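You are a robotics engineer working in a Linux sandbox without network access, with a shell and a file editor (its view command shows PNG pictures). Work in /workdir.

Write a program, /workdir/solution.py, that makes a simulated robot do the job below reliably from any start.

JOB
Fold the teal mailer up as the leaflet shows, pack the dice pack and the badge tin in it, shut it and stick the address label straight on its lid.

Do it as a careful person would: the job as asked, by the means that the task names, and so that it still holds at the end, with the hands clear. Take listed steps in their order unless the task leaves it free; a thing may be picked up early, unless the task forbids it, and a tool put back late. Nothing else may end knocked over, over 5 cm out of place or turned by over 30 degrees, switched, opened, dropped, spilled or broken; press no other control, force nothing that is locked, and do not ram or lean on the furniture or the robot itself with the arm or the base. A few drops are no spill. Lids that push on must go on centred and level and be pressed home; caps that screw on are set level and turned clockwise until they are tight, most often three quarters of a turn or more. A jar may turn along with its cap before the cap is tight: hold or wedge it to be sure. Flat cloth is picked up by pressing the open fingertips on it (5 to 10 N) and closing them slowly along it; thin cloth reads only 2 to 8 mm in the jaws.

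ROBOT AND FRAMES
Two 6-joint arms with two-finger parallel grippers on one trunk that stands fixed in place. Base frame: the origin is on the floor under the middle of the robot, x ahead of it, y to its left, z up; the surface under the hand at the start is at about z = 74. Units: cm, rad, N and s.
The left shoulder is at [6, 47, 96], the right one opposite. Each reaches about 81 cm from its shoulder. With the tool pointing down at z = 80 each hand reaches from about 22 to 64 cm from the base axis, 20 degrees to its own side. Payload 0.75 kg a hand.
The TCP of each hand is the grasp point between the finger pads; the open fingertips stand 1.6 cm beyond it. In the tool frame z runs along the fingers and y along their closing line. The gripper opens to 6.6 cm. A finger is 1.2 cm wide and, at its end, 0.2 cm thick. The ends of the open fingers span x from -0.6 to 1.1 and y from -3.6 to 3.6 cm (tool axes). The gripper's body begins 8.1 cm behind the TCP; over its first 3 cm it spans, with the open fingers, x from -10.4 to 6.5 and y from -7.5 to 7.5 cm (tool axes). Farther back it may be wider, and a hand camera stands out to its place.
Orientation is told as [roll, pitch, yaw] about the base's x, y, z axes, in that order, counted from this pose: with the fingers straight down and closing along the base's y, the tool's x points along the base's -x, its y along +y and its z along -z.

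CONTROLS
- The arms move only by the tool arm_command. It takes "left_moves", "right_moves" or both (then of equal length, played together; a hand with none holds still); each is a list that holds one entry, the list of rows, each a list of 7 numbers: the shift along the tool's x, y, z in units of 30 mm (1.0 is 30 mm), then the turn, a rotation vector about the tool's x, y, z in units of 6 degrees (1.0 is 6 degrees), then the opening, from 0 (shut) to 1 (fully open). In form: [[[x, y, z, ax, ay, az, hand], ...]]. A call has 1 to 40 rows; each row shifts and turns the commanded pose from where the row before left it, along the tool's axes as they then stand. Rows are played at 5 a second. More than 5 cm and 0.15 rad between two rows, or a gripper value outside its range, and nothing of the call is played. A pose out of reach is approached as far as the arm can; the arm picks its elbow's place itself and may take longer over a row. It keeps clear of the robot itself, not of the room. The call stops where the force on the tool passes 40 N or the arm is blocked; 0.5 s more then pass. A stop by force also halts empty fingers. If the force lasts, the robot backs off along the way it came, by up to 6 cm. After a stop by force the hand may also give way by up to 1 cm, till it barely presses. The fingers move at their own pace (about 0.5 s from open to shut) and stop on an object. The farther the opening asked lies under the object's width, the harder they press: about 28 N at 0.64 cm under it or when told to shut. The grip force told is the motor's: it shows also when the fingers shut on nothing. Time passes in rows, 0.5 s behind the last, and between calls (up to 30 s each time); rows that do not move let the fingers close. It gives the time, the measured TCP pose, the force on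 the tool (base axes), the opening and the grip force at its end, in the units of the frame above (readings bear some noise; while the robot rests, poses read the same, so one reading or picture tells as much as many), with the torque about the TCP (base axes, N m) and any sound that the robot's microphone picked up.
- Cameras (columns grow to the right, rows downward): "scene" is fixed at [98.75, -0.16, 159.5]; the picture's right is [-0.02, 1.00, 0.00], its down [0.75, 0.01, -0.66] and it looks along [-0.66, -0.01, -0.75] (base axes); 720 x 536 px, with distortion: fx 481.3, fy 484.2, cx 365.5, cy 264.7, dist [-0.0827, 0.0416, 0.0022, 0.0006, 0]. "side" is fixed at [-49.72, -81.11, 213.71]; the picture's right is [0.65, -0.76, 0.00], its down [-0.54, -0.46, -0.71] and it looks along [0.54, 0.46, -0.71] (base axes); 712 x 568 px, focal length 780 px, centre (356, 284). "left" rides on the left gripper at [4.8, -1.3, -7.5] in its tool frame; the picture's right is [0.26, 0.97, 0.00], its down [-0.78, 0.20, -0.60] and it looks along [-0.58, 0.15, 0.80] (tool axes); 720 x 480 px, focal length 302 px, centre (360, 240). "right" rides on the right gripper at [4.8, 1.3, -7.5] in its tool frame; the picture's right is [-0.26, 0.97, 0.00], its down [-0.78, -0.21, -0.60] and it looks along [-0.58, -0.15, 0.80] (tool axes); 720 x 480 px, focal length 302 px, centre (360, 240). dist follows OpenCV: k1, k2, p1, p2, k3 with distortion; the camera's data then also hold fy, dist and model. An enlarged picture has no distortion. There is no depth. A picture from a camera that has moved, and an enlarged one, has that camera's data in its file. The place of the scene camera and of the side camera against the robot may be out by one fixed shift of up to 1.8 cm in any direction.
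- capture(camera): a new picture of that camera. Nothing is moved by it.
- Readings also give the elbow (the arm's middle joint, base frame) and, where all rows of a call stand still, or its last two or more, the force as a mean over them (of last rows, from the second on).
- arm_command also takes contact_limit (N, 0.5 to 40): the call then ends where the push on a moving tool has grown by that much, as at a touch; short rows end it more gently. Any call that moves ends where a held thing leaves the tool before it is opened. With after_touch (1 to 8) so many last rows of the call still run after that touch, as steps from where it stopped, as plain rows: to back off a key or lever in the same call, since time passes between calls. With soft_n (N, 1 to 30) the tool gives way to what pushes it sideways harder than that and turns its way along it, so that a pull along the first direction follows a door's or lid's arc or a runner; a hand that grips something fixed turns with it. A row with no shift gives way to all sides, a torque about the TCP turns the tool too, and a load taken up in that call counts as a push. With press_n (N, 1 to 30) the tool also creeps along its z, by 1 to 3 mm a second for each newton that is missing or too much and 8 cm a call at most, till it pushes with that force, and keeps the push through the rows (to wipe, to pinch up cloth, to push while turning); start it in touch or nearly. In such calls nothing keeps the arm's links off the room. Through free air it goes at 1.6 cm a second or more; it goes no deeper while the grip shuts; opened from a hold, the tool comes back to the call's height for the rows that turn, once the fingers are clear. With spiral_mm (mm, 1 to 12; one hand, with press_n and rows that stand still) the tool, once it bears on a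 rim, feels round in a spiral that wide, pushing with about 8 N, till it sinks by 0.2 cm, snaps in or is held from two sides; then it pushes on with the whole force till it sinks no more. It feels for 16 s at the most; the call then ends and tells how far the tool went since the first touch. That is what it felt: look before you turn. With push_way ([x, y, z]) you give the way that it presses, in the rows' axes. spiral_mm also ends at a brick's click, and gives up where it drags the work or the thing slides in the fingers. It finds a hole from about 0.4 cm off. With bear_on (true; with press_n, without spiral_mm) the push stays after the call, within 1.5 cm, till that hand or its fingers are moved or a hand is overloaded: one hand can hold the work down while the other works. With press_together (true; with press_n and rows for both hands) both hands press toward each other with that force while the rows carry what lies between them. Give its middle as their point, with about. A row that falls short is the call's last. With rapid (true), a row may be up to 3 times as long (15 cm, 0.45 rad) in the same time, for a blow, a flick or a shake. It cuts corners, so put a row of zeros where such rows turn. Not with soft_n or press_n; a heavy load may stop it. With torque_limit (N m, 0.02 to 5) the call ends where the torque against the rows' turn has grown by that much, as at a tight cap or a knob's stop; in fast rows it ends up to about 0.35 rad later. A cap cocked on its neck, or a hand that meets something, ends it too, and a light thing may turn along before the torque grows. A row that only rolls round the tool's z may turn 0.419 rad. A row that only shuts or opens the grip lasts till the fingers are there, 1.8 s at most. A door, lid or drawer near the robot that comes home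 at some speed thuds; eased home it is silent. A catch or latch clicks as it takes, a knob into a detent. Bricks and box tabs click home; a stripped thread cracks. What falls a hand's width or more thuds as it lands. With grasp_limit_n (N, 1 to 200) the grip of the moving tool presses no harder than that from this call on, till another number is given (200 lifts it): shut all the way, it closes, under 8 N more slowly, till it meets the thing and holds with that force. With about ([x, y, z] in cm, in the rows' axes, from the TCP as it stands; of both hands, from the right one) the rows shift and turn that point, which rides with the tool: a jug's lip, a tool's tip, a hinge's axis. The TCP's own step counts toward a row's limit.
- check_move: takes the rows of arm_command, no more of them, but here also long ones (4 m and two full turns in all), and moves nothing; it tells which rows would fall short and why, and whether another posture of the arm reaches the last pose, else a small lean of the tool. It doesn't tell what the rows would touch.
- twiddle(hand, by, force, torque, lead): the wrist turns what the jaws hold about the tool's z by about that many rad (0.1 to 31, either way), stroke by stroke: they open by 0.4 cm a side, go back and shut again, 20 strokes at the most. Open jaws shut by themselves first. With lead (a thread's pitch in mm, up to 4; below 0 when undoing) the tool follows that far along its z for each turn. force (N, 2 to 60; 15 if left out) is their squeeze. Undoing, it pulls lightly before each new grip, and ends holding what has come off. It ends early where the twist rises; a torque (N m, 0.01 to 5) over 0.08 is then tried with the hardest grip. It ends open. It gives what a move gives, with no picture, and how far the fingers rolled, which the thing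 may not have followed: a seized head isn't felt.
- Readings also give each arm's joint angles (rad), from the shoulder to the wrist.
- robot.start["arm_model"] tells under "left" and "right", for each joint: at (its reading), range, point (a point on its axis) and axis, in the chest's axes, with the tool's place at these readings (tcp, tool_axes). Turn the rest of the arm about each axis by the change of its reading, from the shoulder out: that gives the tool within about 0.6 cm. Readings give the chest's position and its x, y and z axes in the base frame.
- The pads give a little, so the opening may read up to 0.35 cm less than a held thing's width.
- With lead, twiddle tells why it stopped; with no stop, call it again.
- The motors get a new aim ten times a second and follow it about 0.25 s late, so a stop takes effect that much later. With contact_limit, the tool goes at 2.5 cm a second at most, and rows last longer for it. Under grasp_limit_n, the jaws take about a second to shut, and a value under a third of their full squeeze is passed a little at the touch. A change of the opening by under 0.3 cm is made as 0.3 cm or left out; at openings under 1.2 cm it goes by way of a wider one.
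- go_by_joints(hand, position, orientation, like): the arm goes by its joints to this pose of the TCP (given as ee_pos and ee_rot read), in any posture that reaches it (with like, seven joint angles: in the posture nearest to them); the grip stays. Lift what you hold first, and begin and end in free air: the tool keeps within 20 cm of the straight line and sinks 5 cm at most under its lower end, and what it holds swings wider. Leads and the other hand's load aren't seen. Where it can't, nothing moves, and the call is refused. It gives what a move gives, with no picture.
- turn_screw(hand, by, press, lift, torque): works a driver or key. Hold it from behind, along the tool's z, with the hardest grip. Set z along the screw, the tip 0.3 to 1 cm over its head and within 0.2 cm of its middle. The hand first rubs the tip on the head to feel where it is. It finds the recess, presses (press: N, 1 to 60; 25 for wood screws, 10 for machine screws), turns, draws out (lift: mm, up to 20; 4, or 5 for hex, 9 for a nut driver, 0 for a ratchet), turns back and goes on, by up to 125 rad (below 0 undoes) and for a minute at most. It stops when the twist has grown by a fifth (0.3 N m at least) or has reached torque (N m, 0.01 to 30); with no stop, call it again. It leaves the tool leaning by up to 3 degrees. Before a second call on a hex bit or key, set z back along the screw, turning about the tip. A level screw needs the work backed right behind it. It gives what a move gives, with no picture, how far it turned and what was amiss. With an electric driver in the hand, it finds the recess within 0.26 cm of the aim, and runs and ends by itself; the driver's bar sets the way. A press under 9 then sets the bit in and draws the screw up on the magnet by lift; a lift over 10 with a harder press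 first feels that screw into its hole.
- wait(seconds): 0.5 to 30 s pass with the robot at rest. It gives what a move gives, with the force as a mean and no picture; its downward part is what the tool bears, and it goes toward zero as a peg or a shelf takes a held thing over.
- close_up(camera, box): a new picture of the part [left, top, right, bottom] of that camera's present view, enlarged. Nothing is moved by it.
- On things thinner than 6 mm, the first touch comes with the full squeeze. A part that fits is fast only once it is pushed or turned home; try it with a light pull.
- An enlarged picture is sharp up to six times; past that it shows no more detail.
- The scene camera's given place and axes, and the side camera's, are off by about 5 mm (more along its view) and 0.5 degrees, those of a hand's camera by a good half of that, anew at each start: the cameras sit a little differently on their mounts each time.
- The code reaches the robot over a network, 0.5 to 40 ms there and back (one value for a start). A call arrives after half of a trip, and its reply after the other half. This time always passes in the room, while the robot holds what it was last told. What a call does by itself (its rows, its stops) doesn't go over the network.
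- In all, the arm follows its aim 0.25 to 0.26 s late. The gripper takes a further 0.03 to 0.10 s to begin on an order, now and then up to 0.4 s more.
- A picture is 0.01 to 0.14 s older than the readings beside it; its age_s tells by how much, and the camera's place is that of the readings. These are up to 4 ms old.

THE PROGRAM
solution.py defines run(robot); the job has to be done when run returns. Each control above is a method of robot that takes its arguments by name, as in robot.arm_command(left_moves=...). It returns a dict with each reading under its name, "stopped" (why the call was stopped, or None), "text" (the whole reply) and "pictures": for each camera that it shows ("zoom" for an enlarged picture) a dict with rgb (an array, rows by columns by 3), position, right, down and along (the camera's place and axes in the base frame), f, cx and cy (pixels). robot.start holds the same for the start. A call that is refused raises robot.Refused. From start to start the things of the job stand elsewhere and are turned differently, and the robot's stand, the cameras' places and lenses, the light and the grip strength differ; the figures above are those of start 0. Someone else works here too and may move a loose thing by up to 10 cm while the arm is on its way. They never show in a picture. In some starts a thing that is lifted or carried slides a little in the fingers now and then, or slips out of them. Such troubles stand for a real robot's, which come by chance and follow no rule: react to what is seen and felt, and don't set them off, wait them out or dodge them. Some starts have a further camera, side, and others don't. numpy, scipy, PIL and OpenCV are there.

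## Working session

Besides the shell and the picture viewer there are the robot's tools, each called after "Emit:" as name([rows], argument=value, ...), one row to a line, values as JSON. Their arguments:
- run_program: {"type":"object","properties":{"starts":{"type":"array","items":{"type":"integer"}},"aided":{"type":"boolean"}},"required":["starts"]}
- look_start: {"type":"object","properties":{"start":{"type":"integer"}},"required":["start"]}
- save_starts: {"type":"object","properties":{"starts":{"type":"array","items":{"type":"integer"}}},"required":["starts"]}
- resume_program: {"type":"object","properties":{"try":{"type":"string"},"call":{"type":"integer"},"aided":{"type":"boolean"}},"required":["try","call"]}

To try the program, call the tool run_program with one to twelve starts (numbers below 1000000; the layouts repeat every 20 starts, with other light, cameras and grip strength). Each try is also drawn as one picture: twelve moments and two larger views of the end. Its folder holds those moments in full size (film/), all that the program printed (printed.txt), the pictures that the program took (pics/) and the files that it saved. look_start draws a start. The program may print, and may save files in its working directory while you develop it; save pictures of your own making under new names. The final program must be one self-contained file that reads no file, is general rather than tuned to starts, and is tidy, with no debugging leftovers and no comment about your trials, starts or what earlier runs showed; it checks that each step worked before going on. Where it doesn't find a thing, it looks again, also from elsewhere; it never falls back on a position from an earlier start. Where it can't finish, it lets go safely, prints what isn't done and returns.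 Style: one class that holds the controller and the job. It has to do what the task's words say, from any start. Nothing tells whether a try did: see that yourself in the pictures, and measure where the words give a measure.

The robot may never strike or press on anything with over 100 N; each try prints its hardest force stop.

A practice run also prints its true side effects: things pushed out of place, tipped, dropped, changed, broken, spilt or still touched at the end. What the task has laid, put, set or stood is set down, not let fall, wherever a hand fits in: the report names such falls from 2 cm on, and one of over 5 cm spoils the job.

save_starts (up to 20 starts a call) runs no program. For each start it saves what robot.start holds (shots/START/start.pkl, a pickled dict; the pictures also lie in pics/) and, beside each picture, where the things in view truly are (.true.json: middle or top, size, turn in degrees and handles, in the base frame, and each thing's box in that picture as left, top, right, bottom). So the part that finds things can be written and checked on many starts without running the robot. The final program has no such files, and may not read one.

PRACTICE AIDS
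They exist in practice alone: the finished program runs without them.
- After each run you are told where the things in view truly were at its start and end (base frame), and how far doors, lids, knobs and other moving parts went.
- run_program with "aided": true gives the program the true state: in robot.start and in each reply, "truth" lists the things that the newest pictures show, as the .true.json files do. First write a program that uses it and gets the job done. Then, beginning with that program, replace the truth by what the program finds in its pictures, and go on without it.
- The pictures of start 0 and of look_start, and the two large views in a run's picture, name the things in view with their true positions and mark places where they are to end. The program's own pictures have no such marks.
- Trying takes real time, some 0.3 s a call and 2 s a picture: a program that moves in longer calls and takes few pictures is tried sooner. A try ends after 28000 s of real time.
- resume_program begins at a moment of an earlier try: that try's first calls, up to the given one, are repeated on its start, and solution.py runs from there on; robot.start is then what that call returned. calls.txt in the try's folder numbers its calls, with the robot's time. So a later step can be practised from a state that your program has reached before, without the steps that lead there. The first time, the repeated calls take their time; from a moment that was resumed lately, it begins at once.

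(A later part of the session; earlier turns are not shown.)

```bash
cd /workdir; dev/l
```

```text
/workdir/runs/056_start14
== 5 folding the left ears @142 t=363 cpu=0
155 fold_ears [0 0 0.7] 265 95 7 | bw 82/83 lfe -0/93 lbe 89/89
162 fold_ears [0.1 0 0.8] 260 98 8 | lfe 95/98 lbe 89/89
== 6 raising the left wall @162 t=420 cpu=6
168 pry_side [0.1 0 0.8] 258 98 8 | low 12/13
175 leave [0.0 -0.1 1.2] 270 96 8 | low 48/48
183 leave [0.1 -0.1 0.1] 301 97 8 | low 46/48 lwt 46/42
== 7 locking the left wall @183 t=471 cpu=10
187 CLICK roll_side<lock_side<<module>
192 STOP stopped in row 7 (left hand): the force on the tool passed its limit at 40 N (the readings are from after the stop); the commanded pose is now the mea swing<stand_by<leave
PRINT Trying again: the arm stopped: stopped in row 7 (left hand): the force on the tool passed its limit at 40 N (the readings are from after the stop); the commanded pose is now the measured one
199 lock_side [-0.1 0.1 0.4] 372 87 12 | bw 88/88 lfe 93/90 low 86/90 lwt 73/73 liw 113/106
== 8 folding the right ears @201 t=529 cpu=16
206 module> [0.2 0.4 0.3] 274 95 15 | lwt 62/73
217 fold_ears [0.2 0.2 0.7] 294 93 14 | lfe 100/90 rfe -1/92 rbe 86/85
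224 fold_ears [0.1 0.2 0] 277 93 14 | lfe 106/90 lwt 54/73 rfe 95/94 rbe 86/85
== 9 raising the right wall @224 t=589 cpu=24
230 pry_side [0.2 0.2 0.7] 268 95 14 | row 12/12
237 leave [0.1 0.2 0.2] 286 90 14 | low 91/90 liw 107/107 row 49/90
240 module> [0.1 0.1 0.0] 195 89 10 | lwt 47/74
248 leave [0.2 0.2 0.7] 261 91 14 | row 48/51 rwt 41/40
== 10 locking the right wall @248 t=647 cpu=29
253 CLICK roll_side<lock_side<<module>
259 leave [0.3 0.2 0.8] 244 89 12 | row 91/90 rwt 46/95 riw 90/85
== 11 packing @261 t=695 cpu=33
263   tin met 0.95 [0.0 0 0.0]
266   tin met 0.99 [0.0 0 0.0]
274   tin met 0.97 [0.2 0 0.0]
278 look_inside [0.2 0.0 0.6] 448 92 19 |
280   pack met 0.91 [-0.1 0 0.8]
283   pack met 0.99 [0 0 0.0]
291   pack met 0.95 [0.1 0.2 0.2]
295 look_inside [0.2 0.1 0.4] 421 90 26 | fw 87/89 lwt 38/74 rfe 101/90 riw 95/86
== 12 folding the wings @295 t=768 cpu=36
305 leave [0.2 -0.2 0.7] 324 91 43 | lbe 82/90 llw 102/100 lwt 23/74
PRINT Trying again: the mailer does not look as expected
312 fold_wings [0.2 0.1 -0.1] 491 93 29 | lfe 101/90 llw 101/100 lwt 30/74 liw 114/105 rfe 108/90
322 leave [0.2 0.1 0.1] 296 91 42 | liw 124/105 rlw 100/100 rwt 33/94
PRINT Trying again: the mailer does not look as expected
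329 fold_wings [0.1 0 0.2] 521 93 32 | lwt 47/74 liw 139/105 rlw 101/100 riw 104/86
PRINT Not done: folding the wings shutting the lid sticking the label on (the mailer does not look as expected).
END 333 t 875.2
```

```bash
cd /workdir && wc -l src/*.py && cat src/a_base.py
```

```text
  337 src/a_base.py
  184 src/b_motion.py
  253 src/c_vision.py
  644 src/d_job.py
 1418 total
"""Folds the teal mailer, packs the dice pack and the badge tin, shuts it and labels its lid.

The work is laid out in the mailer's frame: X along the front wall to the robot's right, Y toward the lid,
Z up from the table (cm, degrees, N). The hand cameras first calibrate both arms on the flat blank; from then
on a hinged model of the blank is fitted to their pictures to follow the mailer and to check every fold.
"""
import cv2
import numpy as np
from scipy.ndimage import map_coordinates
from scipy.optimize import least_squares
from scipy.spatial.transform import Rotation

LEFT, RIGHT = -1, 1
HANDS = {LEFT: 'left', RIGHT: 'right'}
UP = np.array([0, 0, 1.])
DOWN = np.diag([-1., 1, -1])
TABLE = 74.
SQUARE = -np.pi / 2

UPPER_ARM, FOREARM, ELBOW_OFFSET = np.hypot(30, 6), 30., np.arctan2(6, 30)
FLANGE = np.array([[0, 0, 1.], [0, 1, 0], [-1, 0, 0]])
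Q_LOW = np.array([-3.054, -1.815, .035, -3.054, -1.833, -3.054])
Q_HIGH = np.array([3.054, 1.222, 3.107, 3.054, 2.199, 3.054])
STIFFNESS = np.array([43, 265, 227, 10, 37, 10.])
SAG = np.array([0, .0028, .0016, .013, 0, 0])
FRICTION = np.array([.0023, .0025, .001, .0033, .0033, .002])
LOAD_FRICTION = np.array([0, .00145, .0017, 0, 0, 0])
TIP, SPAN = np.array([.31, 0, 1.6]), 6.6
HAND_CORNERS = np.array([(x, y * side, z) for side in HANDS for x, y, z in
                         ((-10.4, 2.3, -8.1), (6.5, 2.8, -7.4), (0, 7.7, -8.1), (-2.4, 5.6, -5.1), (2.3, 5.6, -5.1))])
PLATFORM = 18, 83.3
FOCAL, CENTRE = 302.1, np.array([359.5, 239.5])

# Calibration of one arm: six joint offsets, a shift of its base, a shift and a turn of its camera.
CAL_MEAN = np.r_[np.radians([1, 0, 0, -3.5, 1, 0]), np.zeros(9)]
CAL_SPREAD = np.r_[np.radians([1.5, .7, .7, 3, 1.2, 2]), [.5] * 3, [.25] * 3, [.006] * 3]


def vec(*values):
    return np.array(values, float)


def unit(v):
    return np.asarray(v, float) / np.linalg.norm(v)


def turn(rotvec):
    return cv2.Rodrigues(np.asarray(rotvec, float))[0]


def turn_vector(R):
    return Rotation.from_matrix(R).as_rotvec()


def rx(degrees):
    return turn([np.radians(degrees), 0, 0])


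def ry(degrees):
    return turn([0, np.radians(degrees), 0])


def rz(degrees):
    return turn([0, 0, np.radians(degrees)])


def lean(side, inward, back=0, roll=0):
    """Tool axes: the tip leans inward and toward the lid; at roll 0 the jaws close along X."""
    return ry(side * inward) @ rx(back) @ rz(90 - side * roll) @ DOWN


def tilt(side, by, azimuth, roll=0):
    """Tool axes: the tip leans by an angle toward an azimuth counted from inward toward the lid."""
    a = np.radians(azimuth)
    return turn(np.radians(by) * vec(np.sin(a), side * np.cos(a), 0)) @ rz(90 - side * roll) @ DOWN


def lower(R):
    """Which finger's tip is the lower one."""
    return -np.sign(R[2, 1])


def fingertip(opening, finger):
    return TIP + [0, finger * (opening * SPAN / 2 + .1), 0]


def key(at=None, R=None, jaw=None, rows=1, push=None, finger=None):
    """A waypoint of a fingertip (finger 0: midway between both); what is left out stays as it is."""
    given = dict(at=at, R=R, jaw=jaw, rows=rows, push=push, finger=finger)
    return {name: np.array(value, float) if name == 'at' else value for name, value in given.items() if value is not None}


def arm_chain(side, q):
    """TCP, tool axes, and the joints' axes and places in the base frame."""
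    shoulder = vec(6, -47 * side, 96)
    waist = turn([0, 0, side * q[0]])
    upper = waist @ turn([0, q[1], 0])
    fore = upper @ turn([0, q[2] - np.pi / 2, 0])
    rolled = fore @ turn([side * q[3], 0, 0])
    hand = rolled @ turn([0, q[4], 0])
    elbow = shoulder + upper @ [6, 0, 30]
    wrist = elbow + fore[:, 0] * FOREARM
    axes = np.array([side * UP, waist[:, 1], waist[:, 1], side * fore[:, 0], rolled[:, 1], side * hand[:, 0]])
    places = np.array([shoulder, shoulder, elbow, wrist, wrist, wrist])
    return wrist + hand[:, 0] * 20, hand @ turn([side * q[5], 0, 0]) @ FLANGE, axes, places


def arm_joints(side, tcp, R):
    """Joint angles for a TCP pose, or None where it is out of reach."""
    w = tcp - 20 * R[:, 2] - [6, -47 * side, 96]
    cosine = (w @ w - UPPER_ARM ** 2 - FOREARM ** 2) / (2 * UPPER_ARM * FOREARM)
    if abs(cosine) >= 1:
        return None
    heading, bend = np.arctan2(w[1], w[0]), np.arccos(cosine)
    rise = np.arctan2(np.hypot(w[0], w[1]), w[2]) - np.arctan2(FOREARM * np.sin(bend), UPPER_ARM + FOREARM * cosine)
    M = (turn([0, 0, heading]) @ turn([0, rise + bend - np.pi / 2, 0])).T @ R @ FLANGE.T
    return vec(side * heading, rise - ELBOW_OFFSET, bend + ELBOW_OFFSET, side * np.arctan2(M[1, 0], -M[2, 0]),
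               np.arccos(np.clip(M[0, 0], -1, 1)), side * np.arctan2(M[0, 1], M[0, 2]))


def gravity_torque(side, q):
    tcp, R, axes, places = arm_chain(side, q)
    masses = [((places[1] + places[2]) / 2, .8, 2), ((places[2] + places[3]) / 2, .9, 3),
              (tcp - R[:, 2] * 11 - R[:, 0] * 2.5, .9, 6)]
    return sum((np.cross(axes, at - places) @ -UP) * .098 * kg * (np.arange(6) < joints) for at, kg, joints in masses)


def blank_panels():
    """The flat blank: name -> (parent, point on the crease, crease axis, outline counter-clockwise)."""
    def mirrored(half):
        return half + [(-x, y) for x, y in half[::-1]]

    def flipped(half):
        return [(x, -y) for x, y in half[::-1]]

    panels = {
        'base': (None, None, None, mirrored([(9.33, -5.4), (9.33, 5.4)])),
        'front': ('base', (0, -5.4), (-1, 0, 0), mirrored([(.5, -10.4), (1, -11.28), (9, -11.28), (9, -5.4)])),
        'back': ('base', (0, 5.4), (1, 0, 0), mirrored([(9, 5.4), (9, 11.29)])),
        'lid': ('back', (0, 11.29), (1, 0, 0), mirrored([(8.22, 11.29), (8.22, 21.73)])),
        'tuck': ('lid', (0, 21.73), (1, 0, 0), mirrored([(7.67, 21.73), (7.67, 25), (7.4, 26), (6.67, 26.73), (5.67, 27)]))}
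    ear = [(9, 5.74), (13.45, 5.74), (13.9, 6.1), (13.9, 9.5), (11.3, 10.95), (9, 11.05)]
    tabbed = [(21.57, 1.9), (21.92, 2), (21.92, 3.75), (21.57, 3.85), (21.57, 4.8), (15.92, 5.06)]
    wing = [(8.22, 11.4), (9.32, 11.87), (10.44, 12.56), (11.9, 14.11), (13.14, 16.02), (13.14, 19.3), (8.22, 21.06)]
    for side, hand in HANDS.items():
        for name, parent, crease, outline in (
                ('front ear', 'front', 9, flipped(ear)), ('back ear', 'back', 9, ear), ('wing', 'lid', 8.22, wing),
                ('outer wall', 'base', 9.33, [(9.33, -5.51), (15.23, -5.51), (15.23, 5.51), (9.33, 5.51)]),
                ('wall top', hand + ' outer wall', 15.23, [(15.23, -5.08), (15.92, -5.08), (15.92, 5.08), (15.23, 5.08)]),
                ('inner wall', hand + ' wall top', 15.92, flipped(tabbed) + tabbed)):
            panels[f'{hand} {name}'] = (parent, (side * crease, 0), (0, -side, 0), [(side * x, y) for x, y in outline][::side])
    return panels


PANELS = blank_panels()
NAMES = list(PANELS)
CARD = .3


def panel_frames(folds):
    """Turn and shift of every panel from its place in the flat blank, for crease angles by name."""
    turns, shifts = [np.eye(3)], [np.zeros(3)]
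    for name in NAMES[1:]:
        parent, point, axis, _ = PANELS[name]
        R, t = turns[NAMES.index(parent)], shifts[NAMES.index(parent)]
        Q, p = turn(np.radians(folds.get(name, 0)) * vec(*axis)), vec(*point, CARD / 2)
        turns.append(R @ Q)
        shifts.append(t + R @ (p - Q @ p))
    return np.array(turns), np.array(shifts)


def on_panel(folds, name, x, y, z=CARD / 2):
    """Where a point of the flat blank lies under the given folds, and how its panel is turned."""
    turns, shifts = panel_frames(folds)
    i = NAMES.index(name)
    return shifts[i] + turns[i] @ [x, y, z], turns[i]


def blank_chart():
    """A picture of the flat blank, 20 px per cm, that holds each panel's number and -1 beside the card."""
    chart = np.full((1200, 1200), -1, np.int32)
    for i, name in enumerate(NAMES):
        cv2.fillPoly(chart, [np.round((np.array(PANELS[name][3]) + 30) * 20).astype(np.int32)], i)
    return chart


CHART = blank_chart()


def panel_at(points):
    cell = np.clip(np.round((points[..., :2] + 30) * 20), 0, 1199).astype(int)
    return CHART[cell[..., 1], cell[..., 0]]


def rim_points(outline, gap):
    """Points along a counter-clockwise outline, and the outward normals there."""
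    points, normals = [], []
    for a, b in zip(np.array(outline, float), np.roll(outline, -1, 0)):
        count = int(np.linalg.norm(b - a) / gap)
        for u in (np.arange(count) + .5) / max(count, 1):
            points.append([*(a + (b - a) * u), 0])
            normals.append(unit([b[1] - a[1], a[0] - b[0], 0]))
    return np.array(points), np.array(normals)


def blank_rims():
    rims = [rim_points(PANELS[name][3], .5) for name in NAMES]
    points, normals = (np.vstack(part) for part in zip(*rims))
    panel = np.concatenate([np.full(len(rim[0]), i) for i, rim in enumerate(rims)])
    return points, normals, panel, panel_at(points + normals * .1) < 0


RIM, RIM_NORMAL, RIM_PANEL, RIM_CUT = blank_rims()


def finger_rims():
    """Points on the outline of the open fingers as a hand camera sees them, and the outline's direction."""
    points, directions = [], []
    for finger in (1, -1):
        a, b, c = vec(-.176, 3.338, 1.588), vec(.803, 3.338, 1.588), vec(.803, 3.612, 1.588)
        for start, end, steps in ((a, b, np.linspace(.2, .8, 8)), (a + [-1.05, .282, -3], a, np.linspace(0, .9, 10)),
                                  (c, c + [.538, .975, -2.5], np.linspace(.12, 1, 10))):
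            points += [(start + (end - start) * u) * [1, finger, 1] for u in steps]
            directions += [unit(end - start) * [finger, 1, finger]] * len(steps)
    return np.array(points), np.array(directions)


FINGER_RIM, FINGER_WAY = finger_rims()
GRID = np.mgrid[8:720:16, 8:480:16].reshape(2, -1).T.astype(float)


def project(points, eye, axes):
    """Pixels and depths of points for a hand camera."""
    d = (points - eye) @ axes
    depth = np.maximum(d[..., 2], .5)
    return d[..., :2] / depth[..., None] * FOCAL + CENTRE, depth


def rays(pixels, axes):
    return np.c_[(pixels - CENTRE) / FOCAL, np.ones(len(pixels))] @ axes.T


def across(pixels, ahead):
    """Unit normals of the picture lines from pixels to ahead."""
    t = ahead - pixels
    return np.c_[-t[:, 1], t[:, 0]] / (np.linalg.norm(t, axis=1)[:, None] + 1e-9)


def sample(image, pixels, outside=0.):
    return map_coordinates(image, [pixels[..., 1], pixels[..., 0]], order=1, cval=outside)


def find_edges(image, pixels, normals, reach, hidden):
    """Looks along each normal, reach pixels either way, for the best fall in the image: its place and size."""
    step = np.maximum(reach / 16, .4)[:, None]
    offsets, half = step * np.arange(-16, 17), np.maximum(step, 1.2)

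    def along(image, offsets, outside=0.):
        return sample(image, pixels[:, None] + normals[:, None] * offsets[..., None], outside)

    fall = np.clip(along(image, offsets - half) - along(image, offsets + half), 0, None)
    fall *= (along(hidden, offsets, 1.) < .1) & (np.abs(offsets) <= np.maximum(reach, 2.5)[:, None])
    best = (fall * (1 - .02 * np.abs(np.arange(-16, 17)))).argmax(1)
    weight = fall * (np.abs(offsets - offsets[np.arange(len(best)), best, None]) <= 1.7 * half)
    shift = (weight * offsets).sum(1) / (weight.sum(1) + 1e-9)
    return pixels + normals * shift[:, None], fall.max(1)


def box_frame(pose):
    return vec(pose[0], pose[1], TABLE), turn([0, 0, pose[2]])


def soften(residuals, scale):
    """Residuals whose squares grow only slowly past the scale, so that stray edges count for little."""
    return np.sign(residuals) * scale * np.sqrt(np.log1p((residuals / scale) ** 2))


def prism(outline, low, high):
    return np.array([(x, y, z) for x, y in outline for z in (low, high)], float)


def oblong(length, width):
    return [(x * length / 2, y * width / 2) for x in (-1, 1) for y in (-1, 1)]


DICE, TIN, LABEL = 'dice pack', 'badge tin', 'address label'
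FEEDER_TOP, LID_TOP = 7.5, 6.1
SHAPES = {DICE: prism(oblong(5.4, 3.7), 0, 1.8),
          TIN: prism([(2.35 * np.cos(a), 2.35 * np.sin(a)) for a in np.arange(20) * np.pi / 10], .7, 1.7),
          LABEL: prism(oblong(8, 7), 0, 0)}


def colour_masks(image, name):
    """Where a picture has a thing's colour, from loose to strict."""
    red, green, blue = image.transpose(2, 0, 1)
    if name == DICE:
        return [(np.minimum(red, blue) - green) / (image.max(2) + 25) > level for level in (.04, .09)]
    if name == TIN:
        return [(np.minimum(red, 1.25 * green) - blue) / (red + 25) > level for level in (.45, .52, .6)]
    return [blue > level for level in (90, 120, 150, 180, 205, 230)]


# Places on the table for the stages of the work, and the hand poses (tip, tilt, azimuth, roll) for calibrating.
FOR_LID, FOR_BACK, FOR_FRONT, FOR_RIGHT, FOR_REST = (32, 2), (35, 2), (42, 1), (39, 9), (37.5, 2)
FIRST_LOOKS = (((13, 4, 17), 15, 30, 0), ((12, -2, 9), 10, 0, -60), ((13, 8, 10), 10, 60, 60),
               ((15, 4, 13), 35, 80, -10), ((12, 8, 13), 30, -50, -90))
SECOND_LOOKS = (((15, -5, 15), 40, 5, 0), ((14, 10, 8), 25, 0, 20), ((17, 14, 9), 50, -5, -30), ((12, 12, 14), 25, 10, 100))
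SEARCH = {LEFT: ((42, 36), (55, 32), (30, 32), (55, 45), (36, 48), (33, 20), (54, 20)),
          RIGHT: ((46, -42), (35, -38), (56, -38), (36, -55), (52, -54))}
LABEL_SPOT = vec(1.8, -.3, LID_TOP)
LABEL_CORNER = vec(2.9, -2.6, 0)


def beside(side, x, z):
    """A point in the plane in which the side walls are worked, x out from the middle."""
    return vec(side * x, -1, z)


def inward(side, x, z):
    return vec(-side * x, 0, z)


def on_side(side, angle, r):
    """A point r from the crease along a side wall that stands at an angle."""
    return beside(side, 9.33 + r * np.cos(np.radians(angle)), CARD / 2 + r * np.sin(np.radians(angle)))


def on_wall(end, x, angle, r):
    """A point r from the crease along the front (end -1) or back wall (end 1), and the way that folds it on."""
    cosine, sine = np.cos(np.radians(angle)), np.sin(np.radians(angle))
    return vec(x, end * (5.4 + r * cosine), CARD / 2 + r * sine), vec(0, -end * sine, cosine)


def flap_grip(folds, name, x, y, yaw):
    """Fingertip and tool axes of the left hand pinching a flap by its faces."""
    at, Q = on_panel(folds, name, x, y)
    return at, Q @ rz(yaw) @ np.array([[0, 0, 1.], [1, 0, 0], [0, 1, 0]])
```

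```bash
cd /workdir && cat src/b_motion.py src/c_vision.py
```

```text
class MailerPacker:
    """The controller of both arms and the job."""

    def __init__(self, robot):
        self.robot, self.reading = robot, robot.start
        self.box = vec(30, 0, SQUARE)
        self.folds = dict.fromkeys(NAMES[1:], 0.)
        self.places, self.sightings, self.clicked = {}, [], False
        self.cal = {side: CAL_MEAN.copy() for side in HANDS}
        self.sense = {side: np.zeros(6) for side in HANDS}
        self.finger = dict.fromkeys(HANDS, 0)
        self.sent, self.aim, self.push, self.jaw = {}, {}, {}, {}
        for side in HANDS:
            self.take_over(side)

    # Moving

    def call(self, name, **arguments):
        try:
            reply = getattr(self.robot, name)(**arguments)
        except self.robot.Refused as refusal:
            raise RuntimeError(f'{name} was refused: {refusal}') from None
        if 'left_ee_pos' in reply:
            self.reading = reply
        self.clicked |= 'click' in reply['text']
        return reply

    def wait(self, seconds):
        self.call('wait', seconds=seconds)

    def width(self, side):
        return self.reading[HANDS[side] + '_width']

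    def joints(self, side):
        return np.delete(self.reading[HANDS[side] + '_joint angles'], 2)

    def take_over(self, side):
        """Carries on from where the arm now is."""
        R = Rotation.from_euler('xyz', self.reading[HANDS[side] + '_ee_rot']).as_matrix() @ DOWN
        self.sent[side] = vec(*self.reading[HANDS[side] + '_ee_pos']), R
        self.aim[side], self.push[side] = self.joints(side), np.zeros(3)
        self.jaw[side] = float(np.clip(self.width(side) / SPAN, 0, 1))

    def true_pose(self, side, q, cal):
        tcp, R = arm_chain(side, q + cal[:6])[:2]
        return tcp + cal[6:9], R

    def tool(self, side, q):
        """TCP and tool axes in the mailer's frame."""
        tcp, R = self.true_pose(side, q, self.cal[side])
        origin, B = box_frame(self.box)
        return B.T @ (tcp - origin), B.T @ R

    def tip(self, side):
        """Where the leading fingertip has got to."""
        tcp, R = self.tool(side, self.joints(side))
        return tcp + R @ fingertip(self.width(side) / SPAN, self.finger[side])

    def goal(self, side):
        """Where the leading fingertip was sent, and the tool's axes there."""
        tcp, R = self.tool(side, self.aim[side])
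        return tcp + R @ fingertip(self.jaw[side], self.finger[side]), R

    def solve(self, side, tcp, R):
        origin, B = box_frame(self.box)
        q = arm_joints(side, origin + B @ tcp - self.cal[side][6:9], B @ R)
        if q is not None:
            q = q - self.cal[side][:6]
        if q is None or ((q < Q_LOW + .02) | (q > Q_HIGH - .02)).any():
            raise RuntimeError(f'the {HANDS[side]} hand cannot reach {np.round(tcp, 1)}')
        return q

    def trace(self, side, keys, pace):
        """Straight steps through the waypoints: joints, opening, push and the finger that pushes."""
        tcp, R = self.tool(side, self.aim[side])
        jaw, push, finger, steps = self.jaw[side], self.push[side], self.finger[side], []
        for waypoint in keys:
            finger = waypoint.get('finger', finger)
            at = tcp + R @ fingertip(jaw, finger)
            shift = waypoint.get('at', at) - at
            spin = turn_vector(R.T @ waypoint.get('R', R))
            opens, grows = waypoint.get('jaw', jaw) - jaw, waypoint.get('push', push) - push
            count = int(np.ceil(max(np.linalg.norm(shift) / pace, np.linalg.norm(spin) / .1,
                                    np.linalg.norm(grows * [1, 1, .4]) / 2.5, waypoint['rows'])))
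            for _ in range(count):
                at, R, jaw, push = at + shift / count, R @ turn(spin / count), jaw + opens / count, push + grows / count
                tcp = at - R @ fingertip(jaw, finger)
                steps.append((self.solve(side, tcp, R), jaw, push.round(6), finger))
        return steps

    def lead(self, side, steps):
        """The poses to command, so that sag, friction and the push leave the soft joints on their steps."""
        poses = []
        for q, jaw, push, finger in steps:
            self.sense[side] = np.clip(self.sense[side] + (q - self.aim[side]) / .002, -1, 1)
            self.aim[side], self.jaw[side], self.push[side], self.finger[side] = q, jaw, push, finger
            tcp, R, axes, places = arm_chain(side, q + self.cal[side][:6])
            load = np.cross(axes, tcp + R @ fingertip(jaw, finger) - places) @ box_frame(self.box)[1] @ push / 100
            weight = gravity_torque(side, q)
            friction = (FRICTION + LOAD_FRICTION * np.abs(weight)) * self.sense[side]
            poses.append((*arm_chain(side, q - SAG * weight + friction + load / STIFFNESS)[:2], jaw))
        return poses

    def play(self, steps):
        """Plays the steps of one hand or both; raises where the arms did not follow."""
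        poses = {side: self.lead(side, path) for side, path in steps.items()}
        rows = {side: [] for side in poses}
        for i in range(max(map(len, poses.values()))):
            legs = {side: (*self.sent[side], *path[min(i, len(path) - 1)]) for side, path in poses.items()}
            count = int(np.ceil(max(max(np.linalg.norm(to - at) / 4.8, np.linalg.norm(turn_vector(R.T @ Q)) / .14, 1)
                                    for at, R, to, Q, _ in legs.values())))
            for side, (at, R, to, Q, jaw) in legs.items():
                spin = turn_vector(R.T @ Q) / count
                rows[side] += [np.r_[(to - at) @ R @ turn(spin * j) / count / 3, np.degrees(spin) / 6,
                                     np.clip(jaw, 0, 1)].tolist() for j in range(count)]
                self.sent[side] = to, Q
        for first in range(0, max(map(len, rows.values())), 40):
            reply = self.call('arm_command', **{HANDS[side] + '_moves': [rows[side][first:first + 40]] for side in rows})
            if reply['stopped'] or 'out of reach' in reply['text']:
                raise RuntimeError(f"the arm stopped: {reply['stopped'] or 'out of reach'}")
        if any(np.abs(self.joints(side) - self.aim[side]).max() > .8 for side in rows):
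            raise RuntimeError('an arm took another posture')

    def move(self, keys, pace=2.5):
        self.play({side: self.trace(side, waypoints, pace) for side, waypoints in keys.items()})

    def go(self, side, *keys, pace=2.5):
        self.move({side: keys}, pace)

    def swing(self, goals):
        """Takes the hands through free air, joint by joint, to one waypoint each."""
        steps = {}
        for side, goal in goals.items():
            jaw, finger = goal.get('jaw', self.jaw[side]), goal.get('finger', 0)
            q = self.solve(side, goal['at'] - goal['R'] @ fingertip(jaw, finger), goal['R'])
            count = int(np.abs(q - self.aim[side]).max() / .07) + 1
            steps[side] = [(q, jaw, np.zeros(3), finger) for q in np.linspace(self.aim[side], q, count + 1)[1:]]
        self.play(steps)

    def squared(self):
        """Turns directions meant for a mailer that lies square to the robot into the mailer's frame."""
        return turn([0, 0, SQUARE - self.box[2]])

    def in_box(self, place):
        """Middle and axes, in the mailer's frame, of a place (x, y, turn) on the table."""
        origin, B = box_frame(self.box)
        at, R = box_frame(place)
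        return B.T @ (at - origin), B.T @ R

    def holds(self, side):
        return self.push[side].any()

    def stand_by(self, *sides):
        """Brings the hands to the place from which they look at the mailer."""
        Q = self.squared()
        self.swing({side: key(Q @ vec(side * 15, -7, 16), Q @ lean(side, 40, 3), 1) for side in sides})

    def leave(self, side, *keys):
        """Takes a hand's push off and leads it away through the waypoints."""
        self.go(side, key(push=0, rows=2), *keys)
        self.stand_by(side)

    def park(self):
        for side, hand in HANDS.items():
            tcp = vec(32, -26 * side, 101)
            like = np.insert(arm_joints(side, tcp, DOWN), 2, 0)
            self.call('go_by_joints', hand=hand, position=tcp.tolist(), orientation=[0, 0, 0], like=like.tolist())
            self.take_over(side)
            self.sent[side] = tcp, DOWN

    def withdraw(self):
        """After trouble: opens both hands, draws them back along their fingers and parks them."""
        for side, hand in HANDS.items():
            self.take_over(side)
            at, R = self.sent[side]
            jaw = min(1, self.jaw[side] + .2)
            clear = np.clip(TABLE + 26 - (at - R[:, 2] * 6)[2], 0, 12)
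            rows = [[0, 0, 0, 0, 0, 0, jaw]] * 4 + [[0, 0, -.4, 0, 0, 0, jaw]] * 5
            rows += [[*map(float, R[2] * clear / 15), 0, 0, 0, jaw]] * 5
            self.call('arm_command', **{hand + '_moves': [rows]})
        self.park()

    # Seeing

    def lens(self, side, cal):
        """Place and axes of a hand's camera in its tool frame."""
        axes = np.array([[-.256 * side, .9667, 0], [-.775, -.205 * side, -.597], [-.577, -.153 * side, .802]]).T
        return vec(4.81, 1.28 * side, -7.53) + cal[9:12], turn(cal[12:15]) @ Rotation.from_matrix(axes).as_matrix()

    def camera(self, side, q, cal):
        tcp, R = self.true_pose(side, q, cal)
        eye, axes = self.lens(side, cal)
        return tcp + R @ eye, R @ axes

    def look(self, side):
        """A picture of one hand's camera, with where it is teal and where the dark robot hides the view."""
        rgb = self.call('capture', camera=HANDS[side])['pictures'][HANDS[side]]['rgb']
        return self.make_view(side, self.joints(side), rgb)

    def make_view(self, side, q, rgb):
        image = cv2.GaussianBlur(rgb.astype(np.float32), (0, 0), .6)
        cyan = (image[..., 1] + image[..., 2]) / 2
        tealness = (cyan - image[..., 0]) / (cyan + 12)
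        dark = ((image.max(2) < 115) & (tealness < .25) & (tealness > -.3)).astype(np.uint8)
        dark = cv2.morphologyEx(dark, cv2.MORPH_OPEN, np.ones((11, 11)))
        dark[[0, -1]] = dark[:, [0, -1]] = 1
        eye, axes = self.camera(side, q, self.cal[side])
        return dict(side=side, q=q, eye=eye, axes=axes, image=image, teal=np.clip((tealness - .12) / .3, 0, 1),
                    hidden=cv2.dilate(dark, np.ones((7, 7))).astype(np.float32))

    def card_frames(self, pose, folds):
        origin, B = box_frame(pose)
        turns, shifts = panel_frames(folds)
        return B @ turns, origin + shifts @ B.T

    def card_depths(self, view, pixels, turns, shifts):
        """For each pixel and panel, how far off the panel lies there; endless where it is missed."""
        eyes = np.einsum('pji,pj->pi', turns, view['eye'] - shifts)
        ways = (rays(pixels, view['axes']) @ turns).transpose(1, 0, 2)
        far = (CARD / 2 - eyes[:, 2]) / (ways[..., 2] + 1e-9)
        return np.where((panel_at(eyes + ways * far[..., None]) == np.arange(len(NAMES))) & (far > 0), far, np.inf)

    def card_edges(self, view, pose, folds, reach):
        """Seeks the card's edges that should show in a view, reach cm around where the model has them.

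        Returns the edge points in the flat blank, their panels, the pixels found with their normals,
        and for each point whether it was found.
        """
        turns, shifts = self.card_frames(pose, folds)
        eye, axes = view['eye'], view['axes']
        eyes = np.einsum('pji,pj->pi', turns, eye - shifts)
        flat = RIM + UP * CARD * (eyes[RIM_PANEL, 2:] > CARD / 2)
        R = turns[RIM_PANEL]
        points = np.einsum('nij,nj->ni', R, flat) + shifts[RIM_PANEL]
        outward = np.einsum('nij,nj->ni', R, RIM_NORMAL)
        pixels, depth = project(points, eye, axes)
        normals = across(pixels, project(points + np.cross(R[:, :, 2], outward) * .05, eye, axes)[0])
        normals *= np.sign(((project(points + outward * .05, eye, axes)[0] - pixels) * normals).sum(1))[:, None]
        to_eye = (eye - points) / np.linalg.norm(eye - points, axis=1)[:, None]

        def other_card(pixels):
            depths = self.card_depths(view, pixels, turns, shifts)
            return np.where(np.arange(len(NAMES)) != RIM_PANEL[:, None], depths, np.inf).min(1)

        cut_shows = RIM_CUT & (CARD * FOCAL / depth * (outward * to_eye).sum(1) > 2)
        beyond = np.where(RIM_CUT, 3, .45 * FOCAL / depth)[:, None]
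        shows = (other_card(pixels) > depth - .4) & (cut_shows | np.isinf(other_card(pixels + beyond * normals)))
        shows &= RIM_CUT | np.isinf(self.card_depths(view, pixels + beyond * normals, turns, shifts).min(1))
        shows &= (depth > 4) & (np.abs((R[:, :, 2] * to_eye).sum(1)) > .2) & (sample(view['hidden'], pixels, 1.) < .1)
        found, fall = find_edges(view['teal'], pixels[shows], normals[shows], reach * FOCAL / depth[shows], view['hidden'])
        return flat[shows], RIM_PANEL[shows], found, normals[shows], fall > .35

    def misfit(self, edges, frames, eye, axes):
        """How far the found edges lie from the model's, in cm."""
        flat, panel, found, normals, seen = edges
        pixels, depth = project(np.einsum('nij,nj->ni', frames[0][panel], flat) + frames[1][panel], eye, axes)
        return (((pixels - found) * normals).sum(1) * depth / FOCAL)[seen]

    def fit_card(self, views, pose, folds, free, reaches=(1.5, 1.5, .9, .5, .3, .2)):
        """Fits the mailer's pose and the free creases to the views: the pose, the folds and what was found."""
        start = x = np.r_[pose, [folds[name] for name in free]]
        spread = np.r_[2, 2, .1, [15.] * len(free)]

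        def state(x):
            return x[:3], {**folds, **dict(zip(free, x[3:]))}

        for reach in reaches:
            edges = [self.card_edges(view, *state(x), reach) for view in views]

            def residuals(x):
                frames = self.card_frames(*state(x))
                misfits = [self.misfit(e, frames, view['eye'], view['axes']) for e, view in zip(edges, views)]
                return np.r_[soften(np.concatenate(misfits), reach / 3) * 4, (x - start) / spread]

            x = least_squares(residuals, x, x_scale=spread, max_nfev=8).x
        return *state(x), np.concatenate([e[4] for e in edges])

    def outline_error(self, views, pose, folds):
        """The share of the teal in the views on which they and the model disagree."""
        frames, wrong, teal = self.card_frames(pose, folds), 0, 1
        for view in views:
            pixels = GRID[sample(view['hidden'], GRID) < .1]
            seen = sample(view['teal'], pixels) > .5
            wrong += (np.isfinite(self.card_depths(view, pixels, *frames).min(1)) != seen).sum()
            teal += seen.sum()
        return wrong / teal

    def search_card(self, views):
        """The mailer's rough pose, wherever it may lie."""
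        def error(pose):
            return self.outline_error(views, pose, self.folds)

        starts = [self.box + [x, y, a] for x in (-7, 0, 7) for y in (-8, 0, 8) for a in (-.5, 0, .5)]
        ends = []
        for pose in sorted(starts, key=error)[:3]:
            for step in (3, 3, 3, 2, 2, 1, 1, .5, .5):
                for axis in np.diag([1, 1, .05]) * step:
                    pose = min((pose, pose - axis, pose + axis), key=error)
            ends.append(pose)
        return min(ends, key=error)

    def best_fold(self, views, name, angles):
        """The angle of one crease at which most edges of the panels that it carries are found."""
        carried = [NAMES.index(name)]
        for i, child in enumerate(NAMES[1:], 1):
            if NAMES.index(PANELS[child][0]) in carried:
                carried.append(i)

        def score(angle):
            folds = {**self.folds, name: angle}
            edges = [self.card_edges(view, self.box, folds, .25) for view in views]
            found = sum((np.where(e[4], 1, -.5) * np.isin(e[1], carried)).sum() for e in edges)
            return found - 300 * self.outline_error(views, self.box, folds)

        return float(max(angles, key=score))

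    def survey(self, scan=None):
        """Looks with both hands and updates the mailer's pose and its creases.

        The creases in scan are sought over their whole range (from, to), the others near where they were.
        """
        views = [self.look(side) for side in HANDS]
        scan = scan or {}
        free = [name for name, angle in self.folds.items() if name in scan or abs(angle) > 5]
        for lost in (False, True):
            if lost:
                self.box = self.search_card(views)
            self.box = self.fit_card(views, self.box, self.folds, [], (1.5, 1.5, .8, .4))[0]
            for name, (low, high) in scan.items():
                self.folds[name] = self.best_fold(views, name, np.arange(low, high + 1, 4))
            self.box, self.folds, found = self.fit_card(views, self.box, self.folds, free, (.8, .5, .3, .2))
            if found.sum() > 40 and found.mean() > .6 and self.outline_error(views, self.box, self.folds) < .3:
                return
        raise RuntimeError('the mailer does not look as expected')

    def free_edges(self, view, pose):
        """The flat blank's edges in a view whose camera is not well known yet."""
        view = dict(view)
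        frames = self.card_frames(pose, self.folds)
        for reach in (2.5, 2.5, 1.8, 1.2, .7, .45, .3, .2):
            edges = self.card_edges(view, pose, self.folds, reach)

            def residuals(x):
                misfit = self.misfit(edges, frames, view['eye'] + x[:3], turn(x[3:]) @ view['axes'])
                return np.r_[soften(misfit, reach / 5) * 16, x[:3] * .3, x[3:] * 3]

            x = least_squares(residuals, np.zeros(6), x_scale=[1] * 3 + [.05] * 3, max_nfev=8).x
            view['eye'], view['axes'] = view['eye'] + x[:3], turn(x[3:]) @ view['axes']
        return self.card_edges(view, pose, self.folds, .2)

    def finger_edges(self, view, reach):
        """The outline of the open fingers, which ties the camera to the fingertips."""
        lens = self.lens(view['side'], self.cal[view['side']])
        pixels = project(FINGER_RIM, *lens)[0]
        normals = across(pixels, project(FINGER_RIM + FINGER_WAY * .01, *lens)[0])
        found, fall = find_edges(view['image'].max(2), pixels, normals, np.full(len(pixels), reach), 0 * view['hidden'])
        return found, normals * (fall > 20)[:, None]

    def fit_arms(self, sightings):
        """Fits both arms' calibration and the blank's pose in each set of views; tells how well they agree."""
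        spread = np.r_[CAL_SPREAD, CAL_SPREAD, [5, 5, .2] * len(sightings)]
        poses = np.concatenate([pose for pose, _ in sightings])
        x, mean = np.r_[self.cal[LEFT], self.cal[RIGHT], poses], np.r_[CAL_MEAN, CAL_MEAN, poses]
        for reach in (16, 8, 3):
            fingers = [[self.finger_edges(view, reach) for view in views] for _, views in sightings]

            def residuals(x):
                cal, misfits = {LEFT: x[:15], RIGHT: x[15:30]}, []
                for (_, views), outlines, pose in zip(sightings, fingers, x[30:].reshape(-1, 3)):
                    frames = self.card_frames(pose, self.folds)
                    for view, (found, normals) in zip(views, outlines):
                        side = view['side']
                        misfits.append(self.misfit(view['edges'], frames, *self.camera(side, view['q'], cal[side])) * 15)
                        misfits.append(((project(FINGER_RIM, *self.lens(side, cal[side]))[0] - found) * normals).sum(1))
                return np.r_[soften(np.concatenate(misfits), reach / 3) * .3, (x - mean) / spread]

            fit = least_squares(residuals, x, x_scale=spread, max_nfev=15)
            x = fit.x
            self.cal, self.box = {LEFT: x[:15], RIGHT: x[15:30]}, x[-3:]
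        return (np.abs(fit.fun) < .3).mean()

    def calibrate(self, outlooks):
        """Looks at the flat blank from several sides and calibrates the arms on it."""
        views = []
        middle, axes = self.in_box((self.box[0], self.box[1] / 2, SQUARE))
        for (x, y, z), by, azimuth, roll in outlooks:
            self.swing({side: key(middle + axes @ vec(side * x, y, z), axes @ tilt(side, by, azimuth, roll), 1)
                        for side in HANDS})
            views += [self.look(side) for side in HANDS]
        pose = self.search_card(views[:6])
        for view in views:
            view['edges'] = self.free_edges(view, pose)
        before, sightings = self.cal, self.sightings + [(pose, views)]
        if sum(view['edges'][4].sum() for view in views) < 300 or self.fit_arms(sightings) < .7:
            self.cal, self.box = before, pose
            raise RuntimeError('the pictures of the flat mailer do not agree')
        self.sightings = sightings
        self.stand_by(*HANDS)

    def find_thing(self, view, name, floor):
        """Fits a thing's outline to the blobs of its colour: how much of it is met, and its place."""
        eye, axes, shape = view['eye'], view['axes'], SHAPES[name] + UP * floor
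        best, height = (0, None), TABLE + shape[:, 2].max()
        extent = cv2.contourArea(cv2.convexHull(shape[:, :2].astype(np.float32)))
        for mask in colour_masks(view['image'], name):
            mask = cv2.morphologyEx(mask.astype(np.uint8), cv2.MORPH_CLOSE, np.ones((3, 3)))
            for contour in cv2.findContours(mask, cv2.RETR_EXTERNAL, cv2.CHAIN_APPROX_NONE)[0]:
                pixels = contour[::max(1, len(contour) // 120), 0].astype(float)
                ways = rays(pixels, axes)
                if len(pixels) < 40 or ways[:, 2].max() > -.2:
                    continue
                flat = (eye + ways * ((height - eye[2]) / ways[:, 2:]))[:, :2].astype(np.float32)
                middle, _, angle = cv2.minAreaRect(flat)
                if not (.25 < cv2.contourArea(cv2.convexHull(flat)) / extent < 2.5 and 15 < middle[0] < 78):
                    continue

                def misfit(place):
                    origin, B = box_frame(place)
                    corners, depth = project(origin + shape @ B.T, eye, axes)
                    corners = corners[cv2.convexHull(corners.astype(np.float32), returnPoints=False)[:, 0]]
                    normals = -across(corners, np.roll(corners, -1, 0))
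                    outside = (pixels @ normals.T - (corners * normals).sum(1)).max(1) + .5
                    return outside * depth.mean() / FOCAL, cv2.arcLength(corners.astype(np.float32), True)

                for quarter in (0,) if name == TIN else (0, 90):
                    start = place = vec(*middle, np.radians(angle + quarter))
                    for scale in (.4, .12):
                        place = least_squares(lambda x: np.r_[soften(misfit(x)[0], scale), (x - start) * .05],
                                              place, x_scale=[1, 1, .3], max_nfev=10).x
                    off, around = misfit(place)
                    met = np.exp(-(off / .25) ** 2).mean() * min(1, cv2.arcLength(contour, True) / around)
                    if met > best[0]:
                        best = met, place
        return best
```

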